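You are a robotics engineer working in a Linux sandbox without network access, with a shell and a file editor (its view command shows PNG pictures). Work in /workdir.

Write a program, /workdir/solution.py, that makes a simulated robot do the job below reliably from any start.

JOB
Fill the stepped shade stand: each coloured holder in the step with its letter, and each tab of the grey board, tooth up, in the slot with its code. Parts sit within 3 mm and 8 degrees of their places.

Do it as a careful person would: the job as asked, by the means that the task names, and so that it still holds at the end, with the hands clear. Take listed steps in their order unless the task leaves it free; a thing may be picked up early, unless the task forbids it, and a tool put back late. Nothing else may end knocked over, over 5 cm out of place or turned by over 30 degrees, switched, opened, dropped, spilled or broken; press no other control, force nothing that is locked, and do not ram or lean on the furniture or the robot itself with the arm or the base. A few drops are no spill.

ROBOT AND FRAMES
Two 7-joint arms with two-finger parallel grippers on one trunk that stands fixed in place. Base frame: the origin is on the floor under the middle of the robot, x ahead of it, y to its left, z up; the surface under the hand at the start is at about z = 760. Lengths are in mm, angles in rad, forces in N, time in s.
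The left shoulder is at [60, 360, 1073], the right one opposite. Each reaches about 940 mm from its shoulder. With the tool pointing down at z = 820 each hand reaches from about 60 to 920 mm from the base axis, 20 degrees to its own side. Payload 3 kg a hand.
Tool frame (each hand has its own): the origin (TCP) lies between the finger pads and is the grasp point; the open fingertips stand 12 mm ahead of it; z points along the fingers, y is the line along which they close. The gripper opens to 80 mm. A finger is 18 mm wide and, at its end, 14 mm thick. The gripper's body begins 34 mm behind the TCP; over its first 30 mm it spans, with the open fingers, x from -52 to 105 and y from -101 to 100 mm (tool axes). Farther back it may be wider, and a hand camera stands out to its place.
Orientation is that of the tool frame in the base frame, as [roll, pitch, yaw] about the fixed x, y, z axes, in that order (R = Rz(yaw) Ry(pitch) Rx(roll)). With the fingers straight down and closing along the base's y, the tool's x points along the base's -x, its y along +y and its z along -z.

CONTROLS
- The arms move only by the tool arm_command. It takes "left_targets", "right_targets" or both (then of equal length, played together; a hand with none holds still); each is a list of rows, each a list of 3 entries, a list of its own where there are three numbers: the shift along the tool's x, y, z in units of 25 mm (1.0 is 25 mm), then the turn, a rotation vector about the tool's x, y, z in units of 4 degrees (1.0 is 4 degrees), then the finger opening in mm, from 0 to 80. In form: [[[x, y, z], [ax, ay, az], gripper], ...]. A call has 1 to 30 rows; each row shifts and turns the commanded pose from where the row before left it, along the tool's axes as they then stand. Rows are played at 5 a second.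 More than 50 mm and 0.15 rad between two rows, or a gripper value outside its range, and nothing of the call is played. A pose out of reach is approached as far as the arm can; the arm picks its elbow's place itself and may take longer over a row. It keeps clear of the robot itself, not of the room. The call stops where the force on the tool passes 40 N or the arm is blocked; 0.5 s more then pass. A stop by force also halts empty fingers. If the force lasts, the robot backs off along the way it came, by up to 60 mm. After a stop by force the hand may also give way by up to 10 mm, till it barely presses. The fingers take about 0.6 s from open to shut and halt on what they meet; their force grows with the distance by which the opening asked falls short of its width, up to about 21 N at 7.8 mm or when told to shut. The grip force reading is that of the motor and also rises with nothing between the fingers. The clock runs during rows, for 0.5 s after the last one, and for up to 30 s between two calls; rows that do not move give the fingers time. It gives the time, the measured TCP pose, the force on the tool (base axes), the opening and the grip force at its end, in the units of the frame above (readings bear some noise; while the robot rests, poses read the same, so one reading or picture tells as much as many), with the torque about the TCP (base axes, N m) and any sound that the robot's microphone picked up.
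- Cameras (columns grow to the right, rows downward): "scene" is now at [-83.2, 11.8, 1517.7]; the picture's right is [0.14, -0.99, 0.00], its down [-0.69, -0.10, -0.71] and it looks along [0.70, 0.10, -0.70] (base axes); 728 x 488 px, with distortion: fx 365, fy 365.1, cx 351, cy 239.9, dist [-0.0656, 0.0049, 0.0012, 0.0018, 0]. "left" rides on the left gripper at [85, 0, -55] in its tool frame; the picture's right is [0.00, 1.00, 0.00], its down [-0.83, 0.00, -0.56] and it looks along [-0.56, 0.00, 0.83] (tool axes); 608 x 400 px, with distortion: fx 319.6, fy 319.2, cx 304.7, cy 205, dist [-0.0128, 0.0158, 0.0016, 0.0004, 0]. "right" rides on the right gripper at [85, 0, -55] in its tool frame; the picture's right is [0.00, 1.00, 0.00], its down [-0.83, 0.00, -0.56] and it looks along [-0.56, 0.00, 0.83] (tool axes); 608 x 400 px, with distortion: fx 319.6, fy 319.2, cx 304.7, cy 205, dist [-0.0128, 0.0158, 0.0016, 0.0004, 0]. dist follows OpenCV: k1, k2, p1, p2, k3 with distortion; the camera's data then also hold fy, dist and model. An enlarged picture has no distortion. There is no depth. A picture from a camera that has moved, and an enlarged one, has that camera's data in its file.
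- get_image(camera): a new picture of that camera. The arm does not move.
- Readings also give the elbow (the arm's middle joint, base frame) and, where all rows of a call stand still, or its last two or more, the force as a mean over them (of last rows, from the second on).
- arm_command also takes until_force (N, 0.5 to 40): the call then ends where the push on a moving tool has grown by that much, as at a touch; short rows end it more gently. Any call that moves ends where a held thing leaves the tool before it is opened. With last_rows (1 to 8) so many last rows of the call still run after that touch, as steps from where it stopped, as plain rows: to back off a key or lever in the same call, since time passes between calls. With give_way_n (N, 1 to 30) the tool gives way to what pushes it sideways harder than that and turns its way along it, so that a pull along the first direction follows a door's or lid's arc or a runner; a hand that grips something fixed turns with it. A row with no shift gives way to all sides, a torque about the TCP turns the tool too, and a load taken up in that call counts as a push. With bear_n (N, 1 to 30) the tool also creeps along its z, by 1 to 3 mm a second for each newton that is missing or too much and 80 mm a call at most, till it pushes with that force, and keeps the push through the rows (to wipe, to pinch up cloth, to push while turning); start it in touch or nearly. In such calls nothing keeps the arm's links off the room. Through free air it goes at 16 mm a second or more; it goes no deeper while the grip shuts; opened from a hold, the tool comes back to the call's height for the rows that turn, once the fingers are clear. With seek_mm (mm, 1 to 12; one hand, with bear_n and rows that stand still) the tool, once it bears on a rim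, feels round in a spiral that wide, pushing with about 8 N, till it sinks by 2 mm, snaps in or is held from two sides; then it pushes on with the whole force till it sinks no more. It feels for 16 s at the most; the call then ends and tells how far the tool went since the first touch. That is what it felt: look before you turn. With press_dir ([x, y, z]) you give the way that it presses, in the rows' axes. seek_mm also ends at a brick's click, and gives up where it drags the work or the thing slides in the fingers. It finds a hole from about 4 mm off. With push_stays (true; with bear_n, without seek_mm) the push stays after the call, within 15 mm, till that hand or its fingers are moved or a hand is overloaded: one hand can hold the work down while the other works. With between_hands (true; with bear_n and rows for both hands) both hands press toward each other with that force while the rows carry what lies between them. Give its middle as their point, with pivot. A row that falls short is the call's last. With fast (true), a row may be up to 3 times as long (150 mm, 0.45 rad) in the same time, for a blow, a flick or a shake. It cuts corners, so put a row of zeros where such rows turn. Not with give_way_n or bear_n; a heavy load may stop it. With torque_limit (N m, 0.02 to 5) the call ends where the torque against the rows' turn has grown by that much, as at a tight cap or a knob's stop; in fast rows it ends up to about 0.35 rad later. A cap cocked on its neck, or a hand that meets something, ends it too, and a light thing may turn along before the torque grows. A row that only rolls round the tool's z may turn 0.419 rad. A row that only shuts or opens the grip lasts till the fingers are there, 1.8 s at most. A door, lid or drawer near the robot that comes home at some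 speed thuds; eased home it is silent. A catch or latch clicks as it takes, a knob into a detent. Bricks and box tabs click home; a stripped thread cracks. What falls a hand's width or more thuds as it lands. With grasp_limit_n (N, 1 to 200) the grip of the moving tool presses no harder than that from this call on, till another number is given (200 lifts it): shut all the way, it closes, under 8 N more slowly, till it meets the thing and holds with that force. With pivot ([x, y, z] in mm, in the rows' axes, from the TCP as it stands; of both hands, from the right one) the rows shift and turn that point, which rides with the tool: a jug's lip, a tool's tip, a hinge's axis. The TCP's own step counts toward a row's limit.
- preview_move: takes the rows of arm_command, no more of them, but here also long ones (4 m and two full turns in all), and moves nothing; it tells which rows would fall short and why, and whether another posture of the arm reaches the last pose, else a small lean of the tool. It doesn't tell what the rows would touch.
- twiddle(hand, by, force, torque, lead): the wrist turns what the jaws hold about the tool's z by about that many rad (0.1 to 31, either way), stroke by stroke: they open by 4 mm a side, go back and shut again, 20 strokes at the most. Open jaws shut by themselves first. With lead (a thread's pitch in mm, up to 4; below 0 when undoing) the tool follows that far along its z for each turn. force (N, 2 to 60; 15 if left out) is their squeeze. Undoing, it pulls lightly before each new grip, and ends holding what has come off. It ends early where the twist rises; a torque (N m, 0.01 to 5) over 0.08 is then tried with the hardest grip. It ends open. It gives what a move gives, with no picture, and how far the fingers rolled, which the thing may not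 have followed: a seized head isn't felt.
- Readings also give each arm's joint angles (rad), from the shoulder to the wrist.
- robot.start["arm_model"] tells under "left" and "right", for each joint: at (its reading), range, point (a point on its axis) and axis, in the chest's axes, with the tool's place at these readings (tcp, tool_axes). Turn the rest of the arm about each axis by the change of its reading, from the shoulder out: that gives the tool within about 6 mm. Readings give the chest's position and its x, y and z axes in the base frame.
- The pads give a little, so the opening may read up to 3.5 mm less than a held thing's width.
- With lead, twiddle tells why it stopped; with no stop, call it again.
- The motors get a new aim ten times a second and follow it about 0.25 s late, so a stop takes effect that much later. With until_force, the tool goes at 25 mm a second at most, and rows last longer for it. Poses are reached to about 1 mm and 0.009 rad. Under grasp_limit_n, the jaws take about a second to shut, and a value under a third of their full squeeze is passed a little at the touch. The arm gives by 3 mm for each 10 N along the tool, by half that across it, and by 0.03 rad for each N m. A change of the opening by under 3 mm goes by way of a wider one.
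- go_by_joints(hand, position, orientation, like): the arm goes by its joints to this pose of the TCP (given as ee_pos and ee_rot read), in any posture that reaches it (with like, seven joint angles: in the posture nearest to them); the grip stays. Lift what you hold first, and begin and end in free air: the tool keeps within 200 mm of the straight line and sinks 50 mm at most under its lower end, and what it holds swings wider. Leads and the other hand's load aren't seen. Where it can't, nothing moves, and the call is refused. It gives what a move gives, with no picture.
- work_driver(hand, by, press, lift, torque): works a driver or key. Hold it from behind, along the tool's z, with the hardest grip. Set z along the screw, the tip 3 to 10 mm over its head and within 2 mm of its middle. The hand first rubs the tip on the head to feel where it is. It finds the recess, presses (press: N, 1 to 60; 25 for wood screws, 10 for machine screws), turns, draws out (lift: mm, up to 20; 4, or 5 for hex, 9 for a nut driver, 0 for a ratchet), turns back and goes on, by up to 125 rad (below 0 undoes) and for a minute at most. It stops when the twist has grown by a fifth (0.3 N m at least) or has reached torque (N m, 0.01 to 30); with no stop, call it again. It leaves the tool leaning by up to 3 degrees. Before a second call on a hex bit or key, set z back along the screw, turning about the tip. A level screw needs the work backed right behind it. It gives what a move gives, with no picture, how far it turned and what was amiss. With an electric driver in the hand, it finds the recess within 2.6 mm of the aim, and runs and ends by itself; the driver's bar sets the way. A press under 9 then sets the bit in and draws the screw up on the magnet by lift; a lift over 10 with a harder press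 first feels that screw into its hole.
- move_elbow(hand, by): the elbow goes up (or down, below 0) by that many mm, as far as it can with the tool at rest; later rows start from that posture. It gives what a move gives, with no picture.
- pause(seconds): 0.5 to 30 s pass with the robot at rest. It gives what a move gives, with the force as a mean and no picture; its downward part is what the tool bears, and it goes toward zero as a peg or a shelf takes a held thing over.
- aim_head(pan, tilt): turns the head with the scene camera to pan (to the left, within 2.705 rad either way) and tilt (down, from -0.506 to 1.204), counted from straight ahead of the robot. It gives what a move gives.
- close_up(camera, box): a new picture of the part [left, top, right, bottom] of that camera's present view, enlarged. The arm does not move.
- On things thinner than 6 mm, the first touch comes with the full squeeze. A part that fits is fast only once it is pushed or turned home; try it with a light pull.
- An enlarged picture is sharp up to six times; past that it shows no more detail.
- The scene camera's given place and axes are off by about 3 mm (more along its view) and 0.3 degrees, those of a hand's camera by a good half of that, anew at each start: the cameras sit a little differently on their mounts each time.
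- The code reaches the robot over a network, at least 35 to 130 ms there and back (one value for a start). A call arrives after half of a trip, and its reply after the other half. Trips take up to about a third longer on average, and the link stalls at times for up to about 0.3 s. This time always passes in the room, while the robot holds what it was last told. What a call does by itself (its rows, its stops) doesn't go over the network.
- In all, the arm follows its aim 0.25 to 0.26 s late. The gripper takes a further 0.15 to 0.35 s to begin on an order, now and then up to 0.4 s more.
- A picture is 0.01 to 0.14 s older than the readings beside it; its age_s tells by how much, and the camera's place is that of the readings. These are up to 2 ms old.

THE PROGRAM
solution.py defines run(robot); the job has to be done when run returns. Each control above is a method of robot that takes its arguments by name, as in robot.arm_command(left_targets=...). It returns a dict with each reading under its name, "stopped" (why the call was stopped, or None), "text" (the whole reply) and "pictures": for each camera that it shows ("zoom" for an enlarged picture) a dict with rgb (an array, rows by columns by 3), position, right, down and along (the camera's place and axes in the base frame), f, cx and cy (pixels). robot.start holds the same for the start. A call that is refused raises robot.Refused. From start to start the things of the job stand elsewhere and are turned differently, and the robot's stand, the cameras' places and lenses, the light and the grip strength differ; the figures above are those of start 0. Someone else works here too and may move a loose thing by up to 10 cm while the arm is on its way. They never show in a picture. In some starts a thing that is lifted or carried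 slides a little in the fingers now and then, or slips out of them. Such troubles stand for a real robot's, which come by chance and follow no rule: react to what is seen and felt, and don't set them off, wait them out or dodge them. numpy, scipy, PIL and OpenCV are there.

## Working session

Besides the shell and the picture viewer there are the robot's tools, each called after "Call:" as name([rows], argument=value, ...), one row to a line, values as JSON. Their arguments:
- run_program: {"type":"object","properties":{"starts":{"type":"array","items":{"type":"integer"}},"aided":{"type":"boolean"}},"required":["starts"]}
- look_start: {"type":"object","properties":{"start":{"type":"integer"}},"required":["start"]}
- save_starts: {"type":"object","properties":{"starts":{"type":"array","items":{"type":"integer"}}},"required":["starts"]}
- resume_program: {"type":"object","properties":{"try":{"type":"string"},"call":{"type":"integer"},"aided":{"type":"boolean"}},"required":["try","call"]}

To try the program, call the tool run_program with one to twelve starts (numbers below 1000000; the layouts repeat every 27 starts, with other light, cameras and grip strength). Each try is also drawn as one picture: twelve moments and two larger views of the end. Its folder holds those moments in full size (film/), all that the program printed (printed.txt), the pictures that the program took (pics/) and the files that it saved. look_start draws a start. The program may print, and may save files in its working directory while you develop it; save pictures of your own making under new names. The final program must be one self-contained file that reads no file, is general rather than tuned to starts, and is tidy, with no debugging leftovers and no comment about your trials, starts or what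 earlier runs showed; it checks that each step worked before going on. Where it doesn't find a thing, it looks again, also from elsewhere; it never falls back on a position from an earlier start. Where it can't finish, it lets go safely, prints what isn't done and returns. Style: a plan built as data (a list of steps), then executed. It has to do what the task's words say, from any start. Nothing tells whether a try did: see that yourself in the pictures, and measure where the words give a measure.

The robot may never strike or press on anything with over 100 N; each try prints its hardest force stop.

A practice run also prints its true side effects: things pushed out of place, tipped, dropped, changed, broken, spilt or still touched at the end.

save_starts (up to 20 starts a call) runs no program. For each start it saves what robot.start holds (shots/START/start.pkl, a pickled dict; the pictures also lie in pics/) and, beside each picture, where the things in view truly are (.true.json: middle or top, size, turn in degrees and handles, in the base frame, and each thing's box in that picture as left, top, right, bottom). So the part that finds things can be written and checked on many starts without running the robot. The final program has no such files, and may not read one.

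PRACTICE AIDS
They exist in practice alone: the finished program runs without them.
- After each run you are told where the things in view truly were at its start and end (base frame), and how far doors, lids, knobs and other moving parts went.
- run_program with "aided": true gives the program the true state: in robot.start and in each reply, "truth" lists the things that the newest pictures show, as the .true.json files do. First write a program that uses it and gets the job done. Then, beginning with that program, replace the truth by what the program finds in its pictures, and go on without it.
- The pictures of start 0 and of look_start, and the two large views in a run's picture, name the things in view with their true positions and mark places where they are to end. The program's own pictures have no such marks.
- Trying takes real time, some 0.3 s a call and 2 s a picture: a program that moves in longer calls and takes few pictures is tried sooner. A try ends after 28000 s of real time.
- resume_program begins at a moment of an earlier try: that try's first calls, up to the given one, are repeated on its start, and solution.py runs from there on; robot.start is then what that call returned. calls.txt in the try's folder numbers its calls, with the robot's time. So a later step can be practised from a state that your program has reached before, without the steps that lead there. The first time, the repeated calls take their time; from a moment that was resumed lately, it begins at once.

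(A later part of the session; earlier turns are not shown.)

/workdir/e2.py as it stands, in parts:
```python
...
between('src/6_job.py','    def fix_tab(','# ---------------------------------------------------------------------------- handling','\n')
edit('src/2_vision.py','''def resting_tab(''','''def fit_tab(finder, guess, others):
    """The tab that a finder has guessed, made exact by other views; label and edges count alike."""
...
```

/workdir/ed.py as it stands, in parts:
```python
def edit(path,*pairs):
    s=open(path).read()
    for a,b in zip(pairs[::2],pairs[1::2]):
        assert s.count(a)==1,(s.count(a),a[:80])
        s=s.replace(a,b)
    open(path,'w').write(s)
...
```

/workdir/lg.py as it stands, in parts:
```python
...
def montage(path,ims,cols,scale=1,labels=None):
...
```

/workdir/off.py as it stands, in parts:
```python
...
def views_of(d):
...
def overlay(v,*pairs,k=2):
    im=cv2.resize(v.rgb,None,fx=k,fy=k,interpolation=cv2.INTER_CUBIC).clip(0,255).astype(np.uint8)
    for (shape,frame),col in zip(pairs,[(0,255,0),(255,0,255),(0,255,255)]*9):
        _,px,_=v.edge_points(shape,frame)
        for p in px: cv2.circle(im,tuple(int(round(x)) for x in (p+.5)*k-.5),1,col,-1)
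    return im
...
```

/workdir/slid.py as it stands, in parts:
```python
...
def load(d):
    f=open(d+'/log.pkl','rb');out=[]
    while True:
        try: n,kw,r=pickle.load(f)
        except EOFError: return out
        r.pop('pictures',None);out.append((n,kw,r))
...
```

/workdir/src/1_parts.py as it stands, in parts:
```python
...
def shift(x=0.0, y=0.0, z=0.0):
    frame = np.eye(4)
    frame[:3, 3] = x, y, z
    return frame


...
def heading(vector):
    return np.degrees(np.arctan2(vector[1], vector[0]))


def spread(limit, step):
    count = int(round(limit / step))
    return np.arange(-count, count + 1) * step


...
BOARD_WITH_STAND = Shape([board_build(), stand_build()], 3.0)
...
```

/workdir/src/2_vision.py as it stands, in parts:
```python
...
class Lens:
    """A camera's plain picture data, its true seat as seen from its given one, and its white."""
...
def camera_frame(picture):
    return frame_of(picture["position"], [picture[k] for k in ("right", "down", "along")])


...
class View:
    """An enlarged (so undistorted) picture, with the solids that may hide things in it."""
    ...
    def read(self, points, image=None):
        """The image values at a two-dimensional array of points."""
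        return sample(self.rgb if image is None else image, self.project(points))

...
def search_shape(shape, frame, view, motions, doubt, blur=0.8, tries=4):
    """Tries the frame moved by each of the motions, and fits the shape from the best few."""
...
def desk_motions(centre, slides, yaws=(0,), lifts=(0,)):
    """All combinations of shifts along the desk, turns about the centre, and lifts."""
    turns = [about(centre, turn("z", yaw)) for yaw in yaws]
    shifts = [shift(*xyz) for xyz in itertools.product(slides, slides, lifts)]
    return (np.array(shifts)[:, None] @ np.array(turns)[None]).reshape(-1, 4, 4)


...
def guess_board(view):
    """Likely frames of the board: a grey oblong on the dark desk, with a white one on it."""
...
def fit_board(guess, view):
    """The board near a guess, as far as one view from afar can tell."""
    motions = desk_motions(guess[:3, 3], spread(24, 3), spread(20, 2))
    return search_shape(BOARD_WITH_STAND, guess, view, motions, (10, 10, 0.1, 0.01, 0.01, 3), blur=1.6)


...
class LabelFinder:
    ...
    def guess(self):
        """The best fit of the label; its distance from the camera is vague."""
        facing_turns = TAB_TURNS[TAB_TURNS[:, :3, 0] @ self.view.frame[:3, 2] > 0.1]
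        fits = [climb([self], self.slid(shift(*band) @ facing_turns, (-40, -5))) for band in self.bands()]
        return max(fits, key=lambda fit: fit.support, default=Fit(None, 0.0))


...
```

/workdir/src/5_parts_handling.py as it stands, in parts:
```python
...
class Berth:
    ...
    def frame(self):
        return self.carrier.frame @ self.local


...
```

Call:
run_program(starts=[225,252,216,217,221,229], aided=false)

```text
start 225: the program ran to its end; ended at 1848 s after 670 calls; force stops 0; side effects: none; picture: runs/021_start225/film.png
truly, at the start (base frame, mm): sample tab middle [648.0, 102.0, 794.0], turned -90.0 degrees; sample tab middle [700.0, 136.0, 794.0], turned -90.0 degrees; sample tab middle [648.0, -148.0, 794.0], turned -90.0 degrees; sample tab middle [700.0, -182.0, 794.0], turned -90.0 degrees; tab holder middle [603.0, -298.0, 772.0], turned 45.0 degrees; sample tab middle [648.0, -216.0, 794.0], turned -90.0 degrees; sample tab middle [700.0, 68.0, 794.0], turned -90.0 degrees; sample tab middle [700.0, -216.0, 794.0], turned -90.0 degrees; sample tab middle [648.0, 136.0, 794.0], turned -90.0 degrees; tab holder middle [594.0, 161.0, 778.0], turned -115.0 degrees; sample tab middle [700.0, -148.0, 794.0], turned -90.0 degrees; sample tab middle [648.0, -182.0, 794.0], turned -90.0 degrees; sample tab middle [648.0, 68.0, 794.0], turned -90.0 degrees; sample tab middle [700.0, 102.0, 794.0], turned -90.0 degrees; tab holder middle [756.0, -192.0, 773.0], turned -82.0 degrees; pink flask lid middle [688.0, -393.0, 975.0], turned -90.0 degrees
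truly, at the end (base frame, mm): sample tab middle [655.0, -5.0, 814.0], turned -86.0 degrees; sample tab middle [658.0, -30.0, 814.0], turned -86.0 degrees; sample tab middle [659.0, -55.0, 814.0], turned -86.0 degrees; sample tab middle [730.0, -179.0, 794.0], turned -85.0 degrees; tab holder middle [652.0, -43.0, 788.0], turned -86.0 degrees; sample tab middle [693.0, -3.0, 825.0], turned -86.0 degrees; sample tab middle [695.0, -28.0, 825.0], turned -86.0 degrees; sample tab middle [733.0, -213.0, 794.0], turned -85.0 degrees; sample tab middle [698.0, -77.0, 825.0], turned -86.0 degrees; tab holder middle [690.0, -40.0, 799.0], turned -86.0 degrees; sample tab middle [707.0, 138.0, 794.0], turned -85.0 degrees; sample tab middle [656.0, 134.0, 794.0], turned -85.0 degrees; sample tab middle [660.0, 66.0, 794.0], turned -85.0 degrees; sample tab middle [711.0, 104.0, 794.0], turned -85.0 degrees; tab holder middle [769.0, -200.0, 779.0], turned -95.0 degrees; pink flask lid middle [688.0, -393.0, 975.0], turned -90.0 degrees
truly, parts that move: lamp head turns from 0 (shut) to 35 (open) degrees: -0 at the start, -0 to -0 on the way, -0 at the end; powder jar lid turns from 0 (shut) to 170 (open) degrees: 128 at the start, 128 to 128.3 on the way, 128.3 at the end; locking tweezers leaf turns from 0 (shut) to 4 (open) degrees: 4.5 at the start, 4.5 to 4.5 on the way, 4.5 at the end; tweezers slide lock slides from 0 (shut) to 80 (open) mm: 0 at the start, 0 to 0 on the way, 0 at the end
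der C to its place
seat holder C: no hand has room to take holder C to its place
seat holder C: no hand has room to take holder C to its place
put a tab into holder A: tab A4 is nowhere to be seen
put a tab into holder A: tab A4 is nowhere to be seen
put a tab into holder A: tab A4 is nowhere to be seen
put a tab into holder A: tab A4 is nowhere to be seen
seat holder C: no hand has room to take holder C to its place
seat holder C: no hand has room to take holder C to its place
seat holder C: no hand has room to take holder C to its place
put a tab into holder B: no hand has room to take tab B3 to its place
put a tab into holder B: no hand has room to take tab B3 to its place
put a tab into holder B: no hand has room to take tab B3 to its place
seat holder C: no hand has room to take holder C to its place
seat holder C: no hand has room to take holder C to its place
seat holder C: no hand has room to take holder C to its place
put a tab into holder A: tab A4 is nowhere to be seen
put a tab into holder A: tab A4 is nowhere to be seen
put a tab into holder A: tab A4 is nowhere to be seen
put a tab into holder A: tab A4 is nowhere to be seen
put a tab into holder A: tab A4 is nowhere to be seen
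put a tab into holder A: tab A4 is nowhere to be seen
put a tab into holder A: tab A4 is nowhere to be seen
put a tab into holder A: tab A4 is nowhere to be seen
put a tab into holder A: tab A4 is nowhere to be seen
put a tab into holder A: tab A4 is nowhere to be seen
put a tab into holder A: tab A4 is nowhere to be seen
put a tab into holder A: tab A4 is nowhere to be seen
put a tab into holder B: no hand has room to take tab B3 to its place
put a tab into holder B: no hand has room to take tab B3 to its place
put a tab into holder B: no hand has room to take tab B3 to its place
put a tab into holder B: no hand has room to take tab B3 to its place
put a tab into holder B: no hand has room to take tab B3 to its place
put a tab into holder B: no hand has room to take tab B3 to its place
put a tab into holder B: no hand has room to take tab B3 to its place
put a tab into holder B: no hand has room to take tab B3 to its place
put a tab into holder B: no hand has room to take tab B3 to its place
put a tab into holder B: no hand has room to take tab B3 to its place
put a tab into holder B: no hand has room to take tab B3 to its place
put a tab into holder B: no hand has room to take tab B3 to its place
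Not in place: holder C, tab A4, tab B3, tab C1, tab C2, tab C3, tab C4

start 252: the program ran to its end; ended at 1867 s after 744 calls; force stops 0; side effects: powder jar was pushed out of place; picture: runs/021_start252/film.png
truly, at the start (base frame, mm): sample tab middle [648.0, 102.0, 794.0], turned -90.0 degrees; sample tab middle [700.0, 136.0, 794.0], turned -90.0 degrees; sample tab middle [648.0, -148.0, 794.0], turned -90.0 degrees; sample tab middle [700.0, -182.0, 794.0], turned -90.0 degrees; tab holder middle [603.0, -298.0, 772.0], turned 45.0 degrees; sample tab middle [648.0, -216.0, 794.0], turned -90.0 degrees; sample tab middle [700.0, 68.0, 794.0], turned -90.0 degrees; sample tab middle [700.0, -216.0, 794.0], turned -90.0 degrees; sample tab middle [648.0, 136.0, 794.0], turned -90.0 degrees; tab holder middle [594.0, 161.0, 778.0], turned -115.0 degrees; sample tab middle [700.0, -148.0, 794.0], turned -90.0 degrees; sample tab middle [648.0, -182.0, 794.0], turned -90.0 degrees; sample tab middle [648.0, 68.0, 794.0], turned -90.0 degrees; sample tab middle [700.0, 102.0, 794.0], turned -90.0 degrees; tab holder middle [756.0, -192.0, 773.0], turned -82.0 degrees; pink flask lid middle [688.0, -393.0, 975.0], turned -90.0 degrees
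truly, at the end (base frame, mm): sample tab middle [639.0, -3.0, 814.0], turned -90.0 degrees; sample tab middle [640.0, -28.0, 814.0], turned -90.0 degrees; sample tab middle [639.0, -53.0, 814.0], turned -90.0 degrees; sample tab middle [638.0, -78.0, 814.0], turned -90.0 degrees; tab holder middle [633.0, -40.0, 788.0], turned -90.0 degrees; sample tab middle [684.0, -105.0, 792.0], turned 94.0 degrees; sample tab middle [677.0, -28.0, 825.0], turned -90.0 degrees; sample tab middle [677.0, -53.0, 825.0], turned -90.0 degrees; sample tab middle [678.0, -78.0, 825.0], turned -90.0 degrees; tab holder middle [671.0, -41.0, 799.0], turned -90.0 degrees; sample tab middle [716.0, -3.0, 836.0], turned -90.0 degrees; sample tab middle [715.0, -28.0, 836.0], turned -90.0 degrees; sample tab middle [715.0, -54.0, 836.0], turned -90.0 degrees; sample tab middle [715.0, -78.0, 836.0], turned -90.0 degrees; tab holder middle [709.0, -41.0, 810.0], turned -90.0 degrees; pink flask lid middle [688.0, -393.0, 975.0], turned -90.0 degrees
truly, parts that move: lamp head turns from 0 (shut) to 35 (open) degrees: -0 at the start, -0 to -0 on the way, -0 at the end; powder jar lid turns from 0 (shut) to 170 (open) degrees: 128 at the start, 128 to 136.9 on the way, 136.9 at the end; locking tweezers leaf turns from 0 (shut) to 4 (open) degrees: 4.5 at the start, 4.5 to 4.5 on the way, 4.5 at the end; tweezers slide lock slides from 0 (shut) to 80 (open) mm: 0 at the start, 0 to 0.5 on the way, 0.5 at the end
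holder C: holder C is not properly between the fingers
tab B3: something is in the way of the fingers
tab B1: dropped on purpose
put a tab into holder B: tab B1 is nowhere to be seen
put a tab into holder B: tab B1 is nowhere to be seen
put a tab into holder B: tab B1 is nowhere to be seen
put a tab into holder B: tab B1 is nowhere to be seen
put a tab into holder B: tab B1 is nowhere to be seen
put a tab into holder B: tab B1 is nowhere to be seen
put a tab into holder B: tab B1 is nowhere to be seen
put a tab into holder B: tab B1 is nowhere to be seen
put a tab into holder B: tab B1 is nowhere to be seen
put a tab into holder B: tab B1 is nowhere to be seen
put a tab into holder B: tab B1 is nowhere to be seen
put a tab into holder B: tab B1 is nowhere to be seen
put a tab into holder B: tab B1 is nowhere to be seen
put a tab into holder B: tab B1 is nowhere to be seen
put a tab into holder B: tab B1 is nowhere to be seen
put a tab into holder B: tab B1 is nowhere to be seen
Not in place: tab B1

start 216: the program ran to its end; ended at 941 s after 384 calls; force stops 0; side effects: none; picture: runs/021_start216/film.png
truly, at the start (base frame, mm): sample tab middle [648.0, 252.0, 794.0], turned -90.0 degrees; sample tab middle [700.0, 286.0, 794.0], turned -90.0 degrees; sample tab middle [648.0, 2.0, 794.0], turned -90.0 degrees; sample tab middle [700.0, -32.0, 794.0], turned -90.0 degrees; tab holder middle [636.0, -125.0, 772.0], turned -14.0 degrees; sample tab middle [648.0, -66.0, 794.0], turned -90.0 degrees; sample tab middle [700.0, 218.0, 794.0], turned -90.0 degrees; sample tab middle [700.0, -66.0, 794.0], turned -90.0 degrees; sample tab middle [648.0, 286.0, 794.0], turned -90.0 degrees; tab holder middle [560.0, 320.0, 777.0],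 turned 135.0 degrees; sample tab middle [700.0, 2.0, 794.0], turned -90.0 degrees; sample tab middle [648.0, -32.0, 794.0], turned -90.0 degrees; sample tab middle [648.0, 218.0, 794.0], turned -90.0 degrees; sample tab middle [700.0, 252.0, 794.0], turned -90.0 degrees; tab holder middle [565.0, 110.0, 778.0], turned -90.0 degrees; shade tab middle [761.0, 453.0, 762.0], turned 1.0 degrees
truly, at the end (base frame, mm): sample tab middle [640.0, 148.0, 814.0], turned -90.0 degrees; sample tab middle [639.0, 123.0, 814.0], turned -90.0 degrees; sample tab middle [640.0, 98.0, 814.0], turned -90.0 degrees; sample tab middle [639.0, 73.0, 814.0], turned -90.0 degrees; tab holder middle [634.0, 110.0, 788.0], turned -90.0 degrees; sample tab middle [677.0, 188.0, 769.0], turned -96.0 degrees; sample tab middle [678.0, 123.0, 825.0], turned -90.0 degrees; sample tab middle [678.0, 98.0, 825.0], turned -90.0 degrees; sample tab middle [678.0, 73.0, 825.0], turned -91.0 degrees; tab holder middle [672.0, 110.0, 799.0], turned -90.0 degrees; sample tab middle [716.0, 147.0, 836.0], turned -90.0 degrees; sample tab middle [716.0, 122.0, 836.0], turned -90.0 degrees; sample tab middle [716.0, 97.0, 836.0], turned -90.0 degrees; sample tab middle [700.0, -32.0, 794.0], turned -90.0 degrees; tab holder middle [710.0, 110.0, 810.0], turned -90.0 degrees; pink flask lid middle [688.0, -243.0, 975.0], turned -90.0 degrees
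truly, parts that move: powder jar lid turns from 0 (shut) to 170 (open) degrees: 128 at the start, 128 to 128 on the way, 128 at the end; tweezers slide lock slides from 0 (shut) to 80 (open) mm: 0 at the start, 0 to 0 on the way, 0 at the end
tab A3: dropped on purpose
tab B3: dropped on purpose
tab B1: dropped on purpose
put a tab into holder B: no hand has room to take tab B1 to its place
put a tab into holder B: no hand has room to take tab B1 to its place
put a tab into holder B: no hand has room to take tab B1 to its place
put a tab into holder B: no hand has room to take tab B1 to its place
put a tab into holder C: no hand has room to take tab C4 to its place
put a tab into holder C: no hand has room to take tab C4 to its place
put a tab into holder C: no hand has room to take tab C4 to its place
put a tab into holder B: no hand has room to take tab B1 to its place
put a tab into holder B: no hand has room to take tab B1 to its place
put a tab into holder B: no hand has room to take tab B1 to its place
put a tab into holder B: no hand has room to take tab B1 to its place
put a tab into holder B: no hand has room to take tab B1 to its place
put a tab into holder B: no hand has room to take tab B1 to its place
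put a tab into holder B: no hand has room to take tab B1 to its place
put a tab into holder B: no hand has room to take tab B1 to its place
put a tab into holder B: no hand has room to take tab B1 to its place
put a tab into holder B: no hand has room to take tab B1 to its place
put a tab into holder B: no hand has room to take tab B1 to its place
put a tab into holder B: no hand has room to take tab B1 to its place
put a tab into holder C: no hand has room to take tab C4 to its place
put a tab into holder C: no hand has room to take tab C4 to its place
put a tab into holder C: no hand has room to take tab C4 to its place
put a tab into holder C: no hand has room to take tab C4 to its place
put a tab into holder C: no hand has room to take tab C4 to its place
put a tab into holder C: no hand has room to take tab C4 to its place
put a tab into holder C: no hand has room to take tab C4 to its place
put a tab into holder C: no hand has room to take tab C4 to its place
put a tab into holder C: no hand has room to take tab C4 to its place
put a tab into holder C: no hand has room to take tab C4 to its place
put a tab into holder C: no hand has room to take tab C4 to its place
put a tab into holder C: no hand has room to take tab C4 to its place
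Not in place: tab B1, tab C4

start 217: the simulator could not run this start; take another

start 221: the program ran to its end; ended at 283 s after 134 calls; force stops 0; side effects: none; picture: runs/021_start221/film.png
truly, at the start (base frame, mm): sample tab middle [748.0, 252.0, 794.0], turned -90.0 degrees; sample tab middle [800.0, 286.0, 794.0], turned -90.0 degrees; sample tab middle [748.0, 2.0, 794.0], turned -90.0 degrees; sample tab middle [800.0, -32.0, 794.0], turned -90.0 degrees; tab holder middle [691.0, -62.0, 778.0], turned -72.0 degrees; sample tab middle [748.0, -66.0, 794.0], turned -90.0 degrees; sample tab middle [800.0, 218.0, 794.0], turned -90.0 degrees; sample tab middle [800.0, -66.0, 794.0], turned -90.0 degrees; sample tab middle [748.0, 286.0, 794.0], turned -90.0 degrees; tab holder middle [694.0, 332.0, 776.0], turned 110.0 degrees; sample tab middle [800.0, 2.0, 794.0], turned -90.0 degrees; sample tab middle [748.0, -32.0, 794.0], turned -90.0 degrees; sample tab middle [748.0, 218.0, 794.0], turned -90.0 degrees; sample tab middle [800.0, 252.0, 794.0], turned -90.0 degrees; tab holder middle [653.0, 65.0, 778.0], turned -139.0 degrees; pink flask lid middle [788.0, -243.0, 975.0], turned -90.0 degrees
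truly, at the end (base frame, mm): sample tab middle [748.0, 252.0, 794.0], turned -90.0 degrees; sample tab middle [800.0, 286.0, 794.0], turned -90.0 degrees; sample tab middle [748.0, 2.0, 794.0], turned -90.0 degrees; sample tab middle [800.0, -32.0, 794.0], turned -90.0 degrees; tab holder middle [691.0, -62.0, 778.0], turned -72.0 degrees; sample tab middle [748.0, -66.0, 794.0], turned -90.0 degrees; sample tab middle [800.0, 218.0, 794.0], turned -90.0 degrees; sample tab middle [800.0, -66.0, 794.0], turned -90.0 degrees; sample tab middle [748.0, 286.0, 794.0], turned -90.0 degrees; tab holder middle [694.0, 332.0, 776.0], turned 110.0 degrees; sample tab middle [800.0, 2.0, 794.0], turned -90.0 degrees; sample tab middle [748.0, -32.0, 794.0], turned -90.0 degrees; sample tab middle [748.0, 218.0, 794.0], turned -90.0 degrees; sample tab middle [800.0, 252.0, 794.0], turned -90.0 degrees; tab holder middle [653.0, 65.0, 778.0], turned -139.0 degrees; shade board middle [740.0, 110.0, 769.0], turned -90.0 degrees
truly, parts that move: lamp head turns from 0 (shut) to 35 (open) degrees: -0 at the start, -0 to -0 on the way, -0 at the end; lamp button slides from 0 (shut) to 3 (open) mm: -0 at the start, -0 to -0 on the way, -0 at the end
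calibrate the hand cameras: the hand cameras did not see the stand well enough
calibrate the hand cameras: the hand cameras did not see the stand well enough
calibrate the hand cameras: the hand cameras did not see the stand well enough
Not in place: holder A, holder B, holder C, tab A1, tab A2, tab A3, tab A4, tab B1, tab B2, tab B3, tab B4, tab C1, tab C2, tab C3, tab C4

start 229: the program ran to its end; ended at 961 s after 439 calls; force stops 0; side effects: none; picture: runs/021_start229/film.png
truly, at the start (base frame, mm): sample tab middle [698.0, 202.0, 794.0], turned -90.0 degrees; sample tab middle [750.0, 236.0, 794.0], turned -90.0 degrees; sample tab middle [698.0, -48.0, 794.0], turned -90.0 degrees; sample tab middle [750.0, -82.0, 794.0], turned -90.0 degrees; tab holder middle [642.0, -147.0, 778.0], turned 67.0 degrees; sample tab middle [698.0, -116.0, 794.0], turned -90.0 degrees; sample tab middle [750.0, 168.0, 794.0], turned -90.0 degrees; sample tab middle [750.0, -116.0, 794.0], turned -90.0 degrees; sample tab middle [698.0, 236.0, 794.0], turned -90.0 degrees; tab holder middle [739.0, 322.0, 772.0], turned 172.0 degrees; sample tab middle [750.0, -48.0, 794.0], turned -90.0 degrees; sample tab middle [698.0, -82.0, 794.0], turned -90.0 degrees; sample tab middle [698.0, 168.0, 794.0], turned -90.0 degrees; sample tab middle [750.0, 202.0, 794.0], turned -90.0 degrees; tab holder middle [615.0, 60.0, 778.0], turned -90.0 degrees; pink flask lid middle [738.0, -293.0, 975.0], turned -90.0 degrees
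truly, at the end (base frame, mm): sample tab middle [690.0, 97.0, 814.0], turned -90.0 degrees; sample tab middle [690.0, 72.0, 814.0], turned -90.0 degrees; sample tab middle [690.0, 47.0, 814.0], turned -90.0 degrees; sample tab middle [690.0, 22.0, 814.0], turned -90.0 degrees; tab holder middle [684.0, 59.0, 788.0], turned -90.0 degrees; sample tab middle [728.0, 97.0, 825.0], turned -90.0 degrees; sample tab middle [728.0, 72.0, 825.0], turned -90.0 degrees; sample tab middle [728.0, 47.0, 825.0], turned -90.0 degrees; sample tab middle [728.0, 22.0, 825.0], turned -90.0 degrees; tab holder middle [722.0, 59.0, 799.0], turned -90.0 degrees; sample tab middle [766.0, 97.0, 836.0], turned -92.0 degrees; sample tab middle [766.0, 72.0, 836.0], turned -90.0 degrees; sample tab middle [766.0, 47.0, 836.0], turned -90.0 degrees; sample tab middle [789.0, 31.0, 788.0], turned 0.0 degrees; tab holder middle [760.0, 60.0, 810.0], turned -90.0 degrees; pink flask lid middle [738.0, -293.0, 975.0], turned -90.0 degrees
truly, parts that move: lamp head turns from 0 (shut) to 35 (open) degrees: -0 at the start, -0 to -0 on the way, -0 at the end; lamp button slides from 0 (shut) to 3 (open) mm: -0 at the start, -0 to -0 on the way, -0 at the end; powder jar lid turns from 0 (shut) to 170 (open) degrees: 128 at the start, 128 to 128 on the way, 128 at the end; tweezers slide lock slides from 0 (shut) to 80 (open) mm: 0 at the start, 0 to 0 on the way, 0 at the end
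tab C1: dropped on purpose
tab B3: dropped on purpose
put a tab into holder B: no hand has room to take tab B3 to its place
tab B3: tab B3 is not properly between the fingers
tab C4: dropped on purpose
put a tab into holder C: no hand has room to take tab C4 to its place
put a tab into holder C: no hand has room to take tab C4 to its place
put a tab into holder C: no hand has room to take tab C4 to its place
put a tab into holder C: no hand has room to take tab C4 to its place
put a tab into holder C: no hand has room to take tab C4 to its place
put a tab into holder C: no hand has room to take tab C4 to its place
put a tab into holder C: no hand has room to take tab C4 to its place
put a tab into holder C: no hand has room to take tab C4 to its place
put a tab into holder C: no hand has room to take tab C4 to its place
put a tab into holder C: no hand has room to take tab C4 to its place
put a tab into holder C: no hand has room to take tab C4 to its place
put a tab into holder C: no hand has room to take tab C4 to its place
put a tab into holder C: no hand has room to take tab C4 to its place
put a tab into holder C: no hand has room to take tab C4 to its place
put a tab into holder C: no hand has room to take tab C4 to its place
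put a tab into holder C: no hand has room to take tab C4 to its place
Not in place: tab C4
```

```bash
cd /workdir; cut -c1-150 runs/021_start221/notes.txt | grep -v -E "watch|detour" | head -12; for s in 225 252; do echo $s; grep -E "holder C|drag|TROUBLE|way up [^0]|carrier the" runs/021_start$s/notes.txt | grep -v -E "makeshift|no hand has|nowhere" | cut -c1-160 | head -24; done; python3 lg.py runs/021_start221 4 0.5 56:86
```

```text
[0 t0.0] STEP clear the view
[2 t6.0] STEP find the stand
[5 t6.0] STEP map the desk
[68 t122.2] near 0.57 [6.7, -2.23, -4.99]
[68 t122.2] map None
[68 t122.2] STEP calibrate the hand cameras
[88 t170.5] TROUBLE calibrate the hand cameras the hand cameras did not see the stand well enough
[110 t225.4] TROUBLE calibrate the hand cameras the hand cameras did not see the stand well enough
[134 t282.6] TROUBLE calibrate the hand cameras the hand cameras did not see the stand well enough
[134 t282.6] END cpu 91.69 wall 431.23
225
[100 t202.9] STEP find holder C
[100 t202.9] guess holder C 0.91 [756.0, -193.04, 778.0]
[102 t212.8] search holder C 0.89 [755.41, -192.36, 773.45] [-4.1, 59.99, 6.82]
[132 t316.1] carrier the stand 0.82 [0.68, -0.0, 0.04] -0.0
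[141 t329.4] carrier the stand 0.95 [-0.47, 0.06, -0.0] 0.0
[149 t346.0] carrier the stand 0.76 [0.3, -0.01, 0.02] -0.0
[156 t358.0] carrier the stand 0.93 [-0.43, 0.0, -0.02] 0.0
[156 t358.0] STEP seat holder C
[156 t358.0] drag holder C 6.77 right [751.03, -164.94, 807.44] [0.27, -0.32, -0.91] -107.64 [-3.97, 29.74, 0.0]
[160 t405.4] dragged [746.1, -134.9, 802.5] [1.2, 0.3, 3.7]
[163 t413.9] inspect holder C 0.52 [4.96, -5.68, -1.42] [-1.71, 3.11, -0.05]
[163 t413.9] guess holder C 1 [751.44, -162.62, 778.0]
[165 t419.3] search holder C 0.9 [757.25, -174.53, 773.74] [-5.24, 60.02, 8.55]
[165 t419.3] leg holder C right [-15.79, 48.4, 12.0] [0.93, -0.36, 0.0] 24.0 [-82.0, 0.0, 12.0]
[167 t451.9] hover holder C 0.83 [0.02, -0.23, 0.69] [-0.33, -0.4, -0.59]
[167 t451.9] both holder C [757.26, -174.62, 774.0] [-5.44, 59.78, 8.43]
[169 t456.8] gripped holder C 2.2 0.75 -9.6 [-10.0, 1.0, 17.1]
[169 t456.8] TROUBLE holder C holder C is not properly between the fingers
[174 t465.8] inspect holder C 0.18 [-6.85, -5.33, -2.27] [3.05, -1.49, 5.64]
[174 t465.8] guess holder C 1 [738.12, -184.47, 778.0]
[176 t471.2] search holder C 0.85 [768.5, -199.14, 778.85] [4.43, 89.68, -4.76]
[178 t505.6] carrier the board 0.26 [-0.19, 0.28, -0.01] -0.0
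[312 t835.1] carrier the board 0.31 [0.84, 4.63, -0.01] -2.61
[338 t889.4] carrier the stand 0.84 [18.64, -0.33, -0.0] 4.2
252
[99 t192.2] STEP find holder C
[99 t192.2] guess holder C 0.9 [753.04, -189.92, 778.0]
[101 t202.8] search holder C 0.92 [756.04, -192.09, 773.2] [-4.0, 59.72, 6.76]
[134 t302.9] carrier the stand 0.85 [-0.16, -0.28, 0.03] 0.0
[141 t313.8] carrier the stand 0.94 [0.3, 0.11, 0.01] -0.0
[148 t328.1] carrier the stand 0.87 [-0.26, 0.08, -0.04] -0.0
[155 t339.6] carrier the stand 0.92 [0.17, 0.05, -0.02] -0.01
[155 t339.6] STEP seat holder C
[155 t339.6] drag holder C 5.59 right [751.71, -164.66, 807.18] [0.27, -0.32, -0.91] -107.73 [-3.92, 29.74, 0.0]
[160 t387.4] dragged [748.2, -138.1, 804.1] [0.6, -1.5, 4.8]
[163 t393.0] inspect holder C 0.9 [4.66, -4.69, 0.2] [-1.07, -0.48, 0.46]
[163 t393.0] leg holder C right [-14.2, 46.76, 12.0] [0.95, -0.33, -0.0] 24.0 [-82.0, 0.0, 12.0]
[166 t426.6] hover holder C 0.8 [0.42, -0.13, -0.63] [0.34, 0.09, 1.47]
[166 t426.6] both holder C [757.05, -167.04, 773.09] [-4.41, 59.36, 8.19]
[169 t432.5] gripped holder C 0.1 -0.14 0.61 [-0.3, -0.2, -0.2]
[169 t432.5] TROUBLE holder C holder C is not properly between the fingers
[173 t441.0] inspect holder C 0.05 [5.07, 7.42, 5.2] [9.89, -0.81, -4.5]
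[173 t441.0] guess holder C 1 [735.1, -174.5, 778.0]
[175 t446.7] search holder C 0.92 [761.29, -180.02, 776.31] [-48.45, 84.78, 52.05]
[175 t446.7] leg holder C right [-15.41, 36.04, 12.0] [0.98, -0.18, -0.0] 24.0 [-40.0, 135.0, 12.0]
[177 t480.6] hover holder C 0.92 [-0.87, 0.51, 1.08] [-0.16, -0.74, -0.02]
[177 t480.6] both holder C [761.2, -179.95, 776.77] [-48.27, 84.13, 52.22]
[181 t486.9] gripped holder C 23.5 0.05 -0.65 [0.3, 0.5, 0.8]
[185 t496.6] held holder C 23.5 0.75 [-0.24, 1.43, 4.36] [-0.68, -0.35, 0.09]
```

View /workdir/v/a.png

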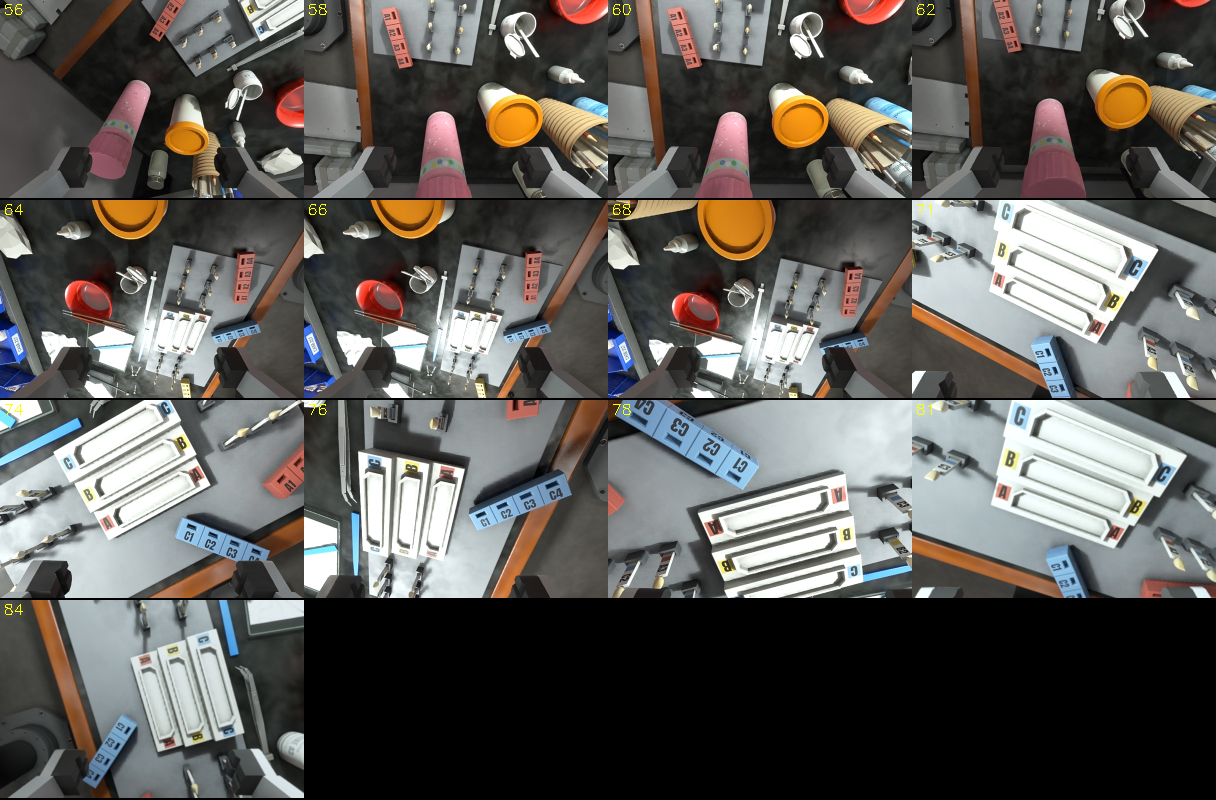

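```bash
cd /workdir; export OMP_NUM_THREADS=1; cat > t67.py <<'E'
exec(open('off.py').read())
st,lens,V=views_of('runs/021_start221');S=V['scene'];print([v.call for v in S])
G=guess_board(S[0]);print([(g[:2,3],round(heading(g[:,0]))) for g in G])
ims=[]
for g,v in zip(G,S[1:]):
    f=fit_board(g,v);print(f.support,f.frame[:3,3],heading(f.frame[:,0]));ims.append(overlay(v,(BOARD_WITH_STAND,f.frame),k=1))
T=shift(740,110,766);f2=fit_board(T,S[1]);print('true',f2.support,f2.frame[:3,3]);ims.append(overlay(S[1],(BOARD_WITH_STAND,f2.frame),k=1))
ims.append(overlay(S[0],(BOARD_WITH_STAND,G[0]),k=1))
lg.montage('v/a.png',ims,2,.9)
E
python3 t67.py; grep -h " near " runs/019*/notes.txt runs/02*/notes.txt | cut -d' ' -f4- | tr '\n' ';'
```

```text
[3, 4, 5]
[(array([ 665., -640.]), 0), (array([710., 115.]), 9), (array([940., 245.]), 45)]
0.08724100327153762 [ 685.69 -657.38  766.  ] -18.176518164706348
0.6178467507274491 [693.11 114.38 766.  ] -0.43202618265091014
true 0.0 [740. 110. 766.]
0.81 [-3.62, 2.05, -2.6];0.83 [-4.03, -12.0, 0.94];0.79 [3.44, 0.68, 1.34];0.85 [4.86, -3.72, -2.36];0.87 [-0.81, -4.22, -1.23];0.8 [1.42, -1.22, 1.22];0.81 [6.66, -7.59, 1.09];0.84 [2.94, -1.68, 2.22];0.85 [0.88, -0.7, -1.61];0.84 [1.61, 4.7, -0.62];0.84 [-7.84, 1.92, -2.42];0.82 [-7.47, -5.12, -2.46];0.8 [-2.58, 2.03, -3.04];0.88 [13.5, -1.27, -3.42];0.83 [2.47, 1.32, 2.13];0.82 [-6.62, -4.61, 1.39];0.81 [-2.07, -0.94, -0.51];0.87 [-10.1, 3.98, -0.91];0.81 [-4.62, 2.86, 3.37];0.82 [-6.11, 2.08, -2.62];0.79 [1.04, 1.02, -0.04];0.8 [-4.72, -0.81, -0.63];0.57 [6.7, -2.23, -4.99];0.84 [-0.91, -0.94, 0.95];0.73 [0.97, -0.15, -2.22];0.84 [2.7, -3.68, -1.59];
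```

View /workdir/v/a.png

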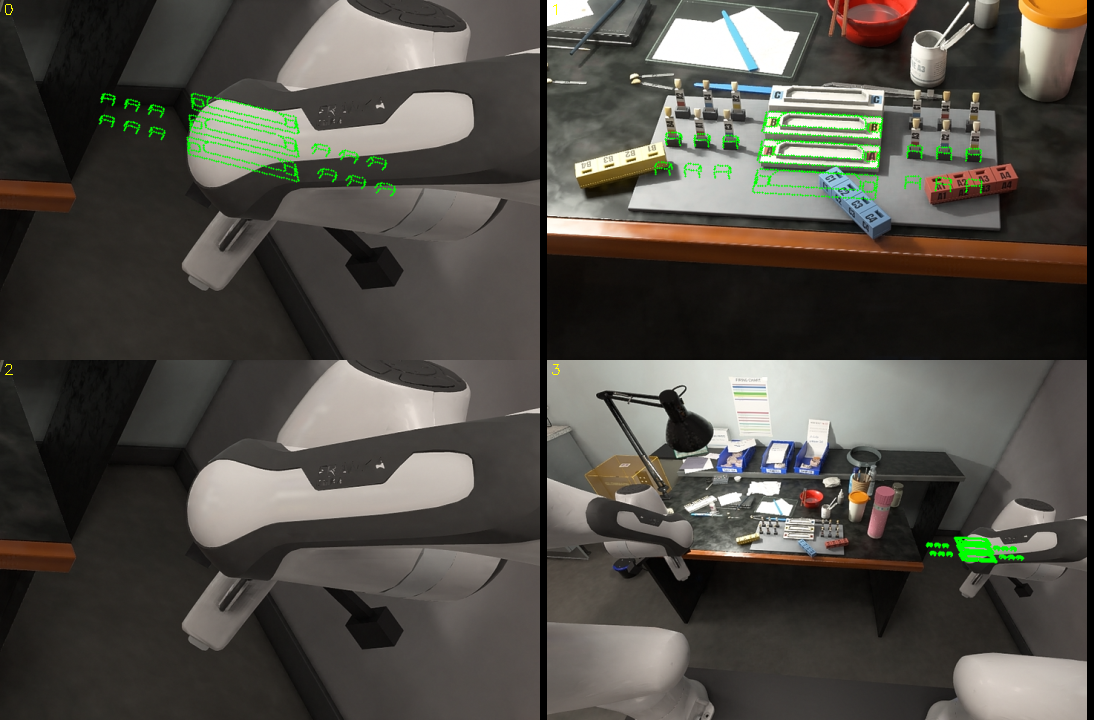

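```bash
cd /workdir; export OMP_NUM_THREADS=1; cat > e6.py <<'E'
from ed import *
edit('src/2_vision.py','''    motions = desk_motions(guess[:3, 3], spread(24, 3), spread(20, 2))
    return search_shape(BOARD_WITH_STAND, guess, view, motions, (10, 10, 0.1, 0.01, 0.01, 3), blur=1.6)
''','''    motions = desk_motions(guess[:3, 3], spread(69, 3), spread(20, 2))
    return search_shape(BOARD_WITH_STAND, guess, view, motions, (10, 10, 0.1, 0.01, 0.01, 3), blur=1.6, tries=6)
''')
E
python3 e6.py; cat > t68.py <<'E'
exec(open('off.py').read())
import itertools as it
def head(d,n):
    f=open(d+'/log.pkl','rb');out=[]
    for _ in range(n):
        nm,kw,r=pickle.load(f)
        if r.get('pictures'): r['pictures']={k:dict(p,rgb=cv2.imdecode(p['rgb'],1)) for k,p in r['pictures'].items()}
        out.append((nm,kw,r))
    return out
if __name__=='__main__':
  for d in sorted(glob.glob('runs/019*')+glob.glob('runs/02*'))[int(sys.argv[1])::2]:
    try: L=head(d,8)
    except Exception: continue
    lens=Lens(L[0][2]['pictures']['scene']);S=[View(r['pictures']['zoom'],lens,camera_frame(r['pictures']['zoom'])) for n,kw,r in L if n=='close_up' and kw['camera']=='scene']
    s='';t=time.time()
    for g,v in zip(guess_board(S[0]),S[1:]):
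        f=fit_board(g,v);s+=f' | g{g[:2,3]} {f.support:.2f} {f.frame[:2,3].round()} {heading(f.frame[:,0]):.1f}'
    print(d[5:],s,round(time.time()-t))
E
(python3 t68.py 0 > /tmp/a 2>&1 & python3 t68.py 1 > /tmp/b 2>&1; wait); cat /tmp/a /tmp/b
```

```text
019_start136  | g[645. -35.] 0.87 [646. -41.] 0.4 3
019_start140  | g[735. 110.] 0.87 [737. 107.] -0.2 3
019_start146  | g[690.  65.] 0.86 [692.  65.] -0.4 3
019_start149  | g[735. 120.] 0.92 [734. 114.] -0.1 3
019_start151  | g[740. 115.] 0.86 [740. 111.] 0.4 3
019_start157  | g[705.  10.] 0.89 [697.   8.] -0.2 4
020_start166  | g[695. -35.] 0.79 [692. -41.] 0.1 3
020_start169  | g[735. -80.] 0.87 [739. -88.] -0.0 3
020_start178  | g[745. 120.] 0.89 [744. 112.] -0.2 4
020_start188  | g[695.  15.] 0.88 [692.   9.] 0.3 3
021_start216  | g[280. 635.] 0.07 [340. 686.] 19.4 | g[650. 110.] 0.90 [640. 107.] 0.1 7
021_start221  | g[ 665. -640.] 0.14 [ 617. -709.] 6.1 | g[710. 115.] 0.91 [744. 114.] -0.0 6
021_start229  | g[280. 640.] 0.07 [233. 655.] -2.6 | g[695.  65.] 0.91 [688.  60.] -0.1 6
019_start139  | g[695. -25.] 0.87 [695. -31.] -0.2 3
019_start145  | g[640. 115.] 0.93 [635. 114.] 0.4 3
019_start148  | g[280. 640.] 0.08 [243. 648.] -2.7 | g[690.  70.] 0.86 [691.  61.] -0.0 6
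019_start150  | g[730.  60.] 0.88 [738.  57.] 0.4 3
019_start155  | g[735. -90.] 0.87 [738. -93.] -0.3 4
019_start160  | g[280. 635.] 0.05 [328. 687.] 7.8 | g[645.  15.] 0.73 [646.  14.] 0.5 6
020_start168  | g[675.  15.] 0.90 [675.   9.] -0.2 4
020_start171  | g[640. -35.] 0.87 [645. -37.] 0.2 3
020_start180  | g[700.  60.] 0.87 [700.  55.] 0.3 3
020_start198  | g[645. -40.] 0.81 [647. -44.] 0.1 4
021_start217  | g[280. 640.] 0.08 [238. 669.] -1.8 | g[645. -35.] 0.82 [644. -39.] 0.2 7
021_start225  | g[640. -35.] 0.91 [641. -40.] 0.1 3
021_start252  | g[635. -30.] 0.91 [637. -37.] -0.1 3
```

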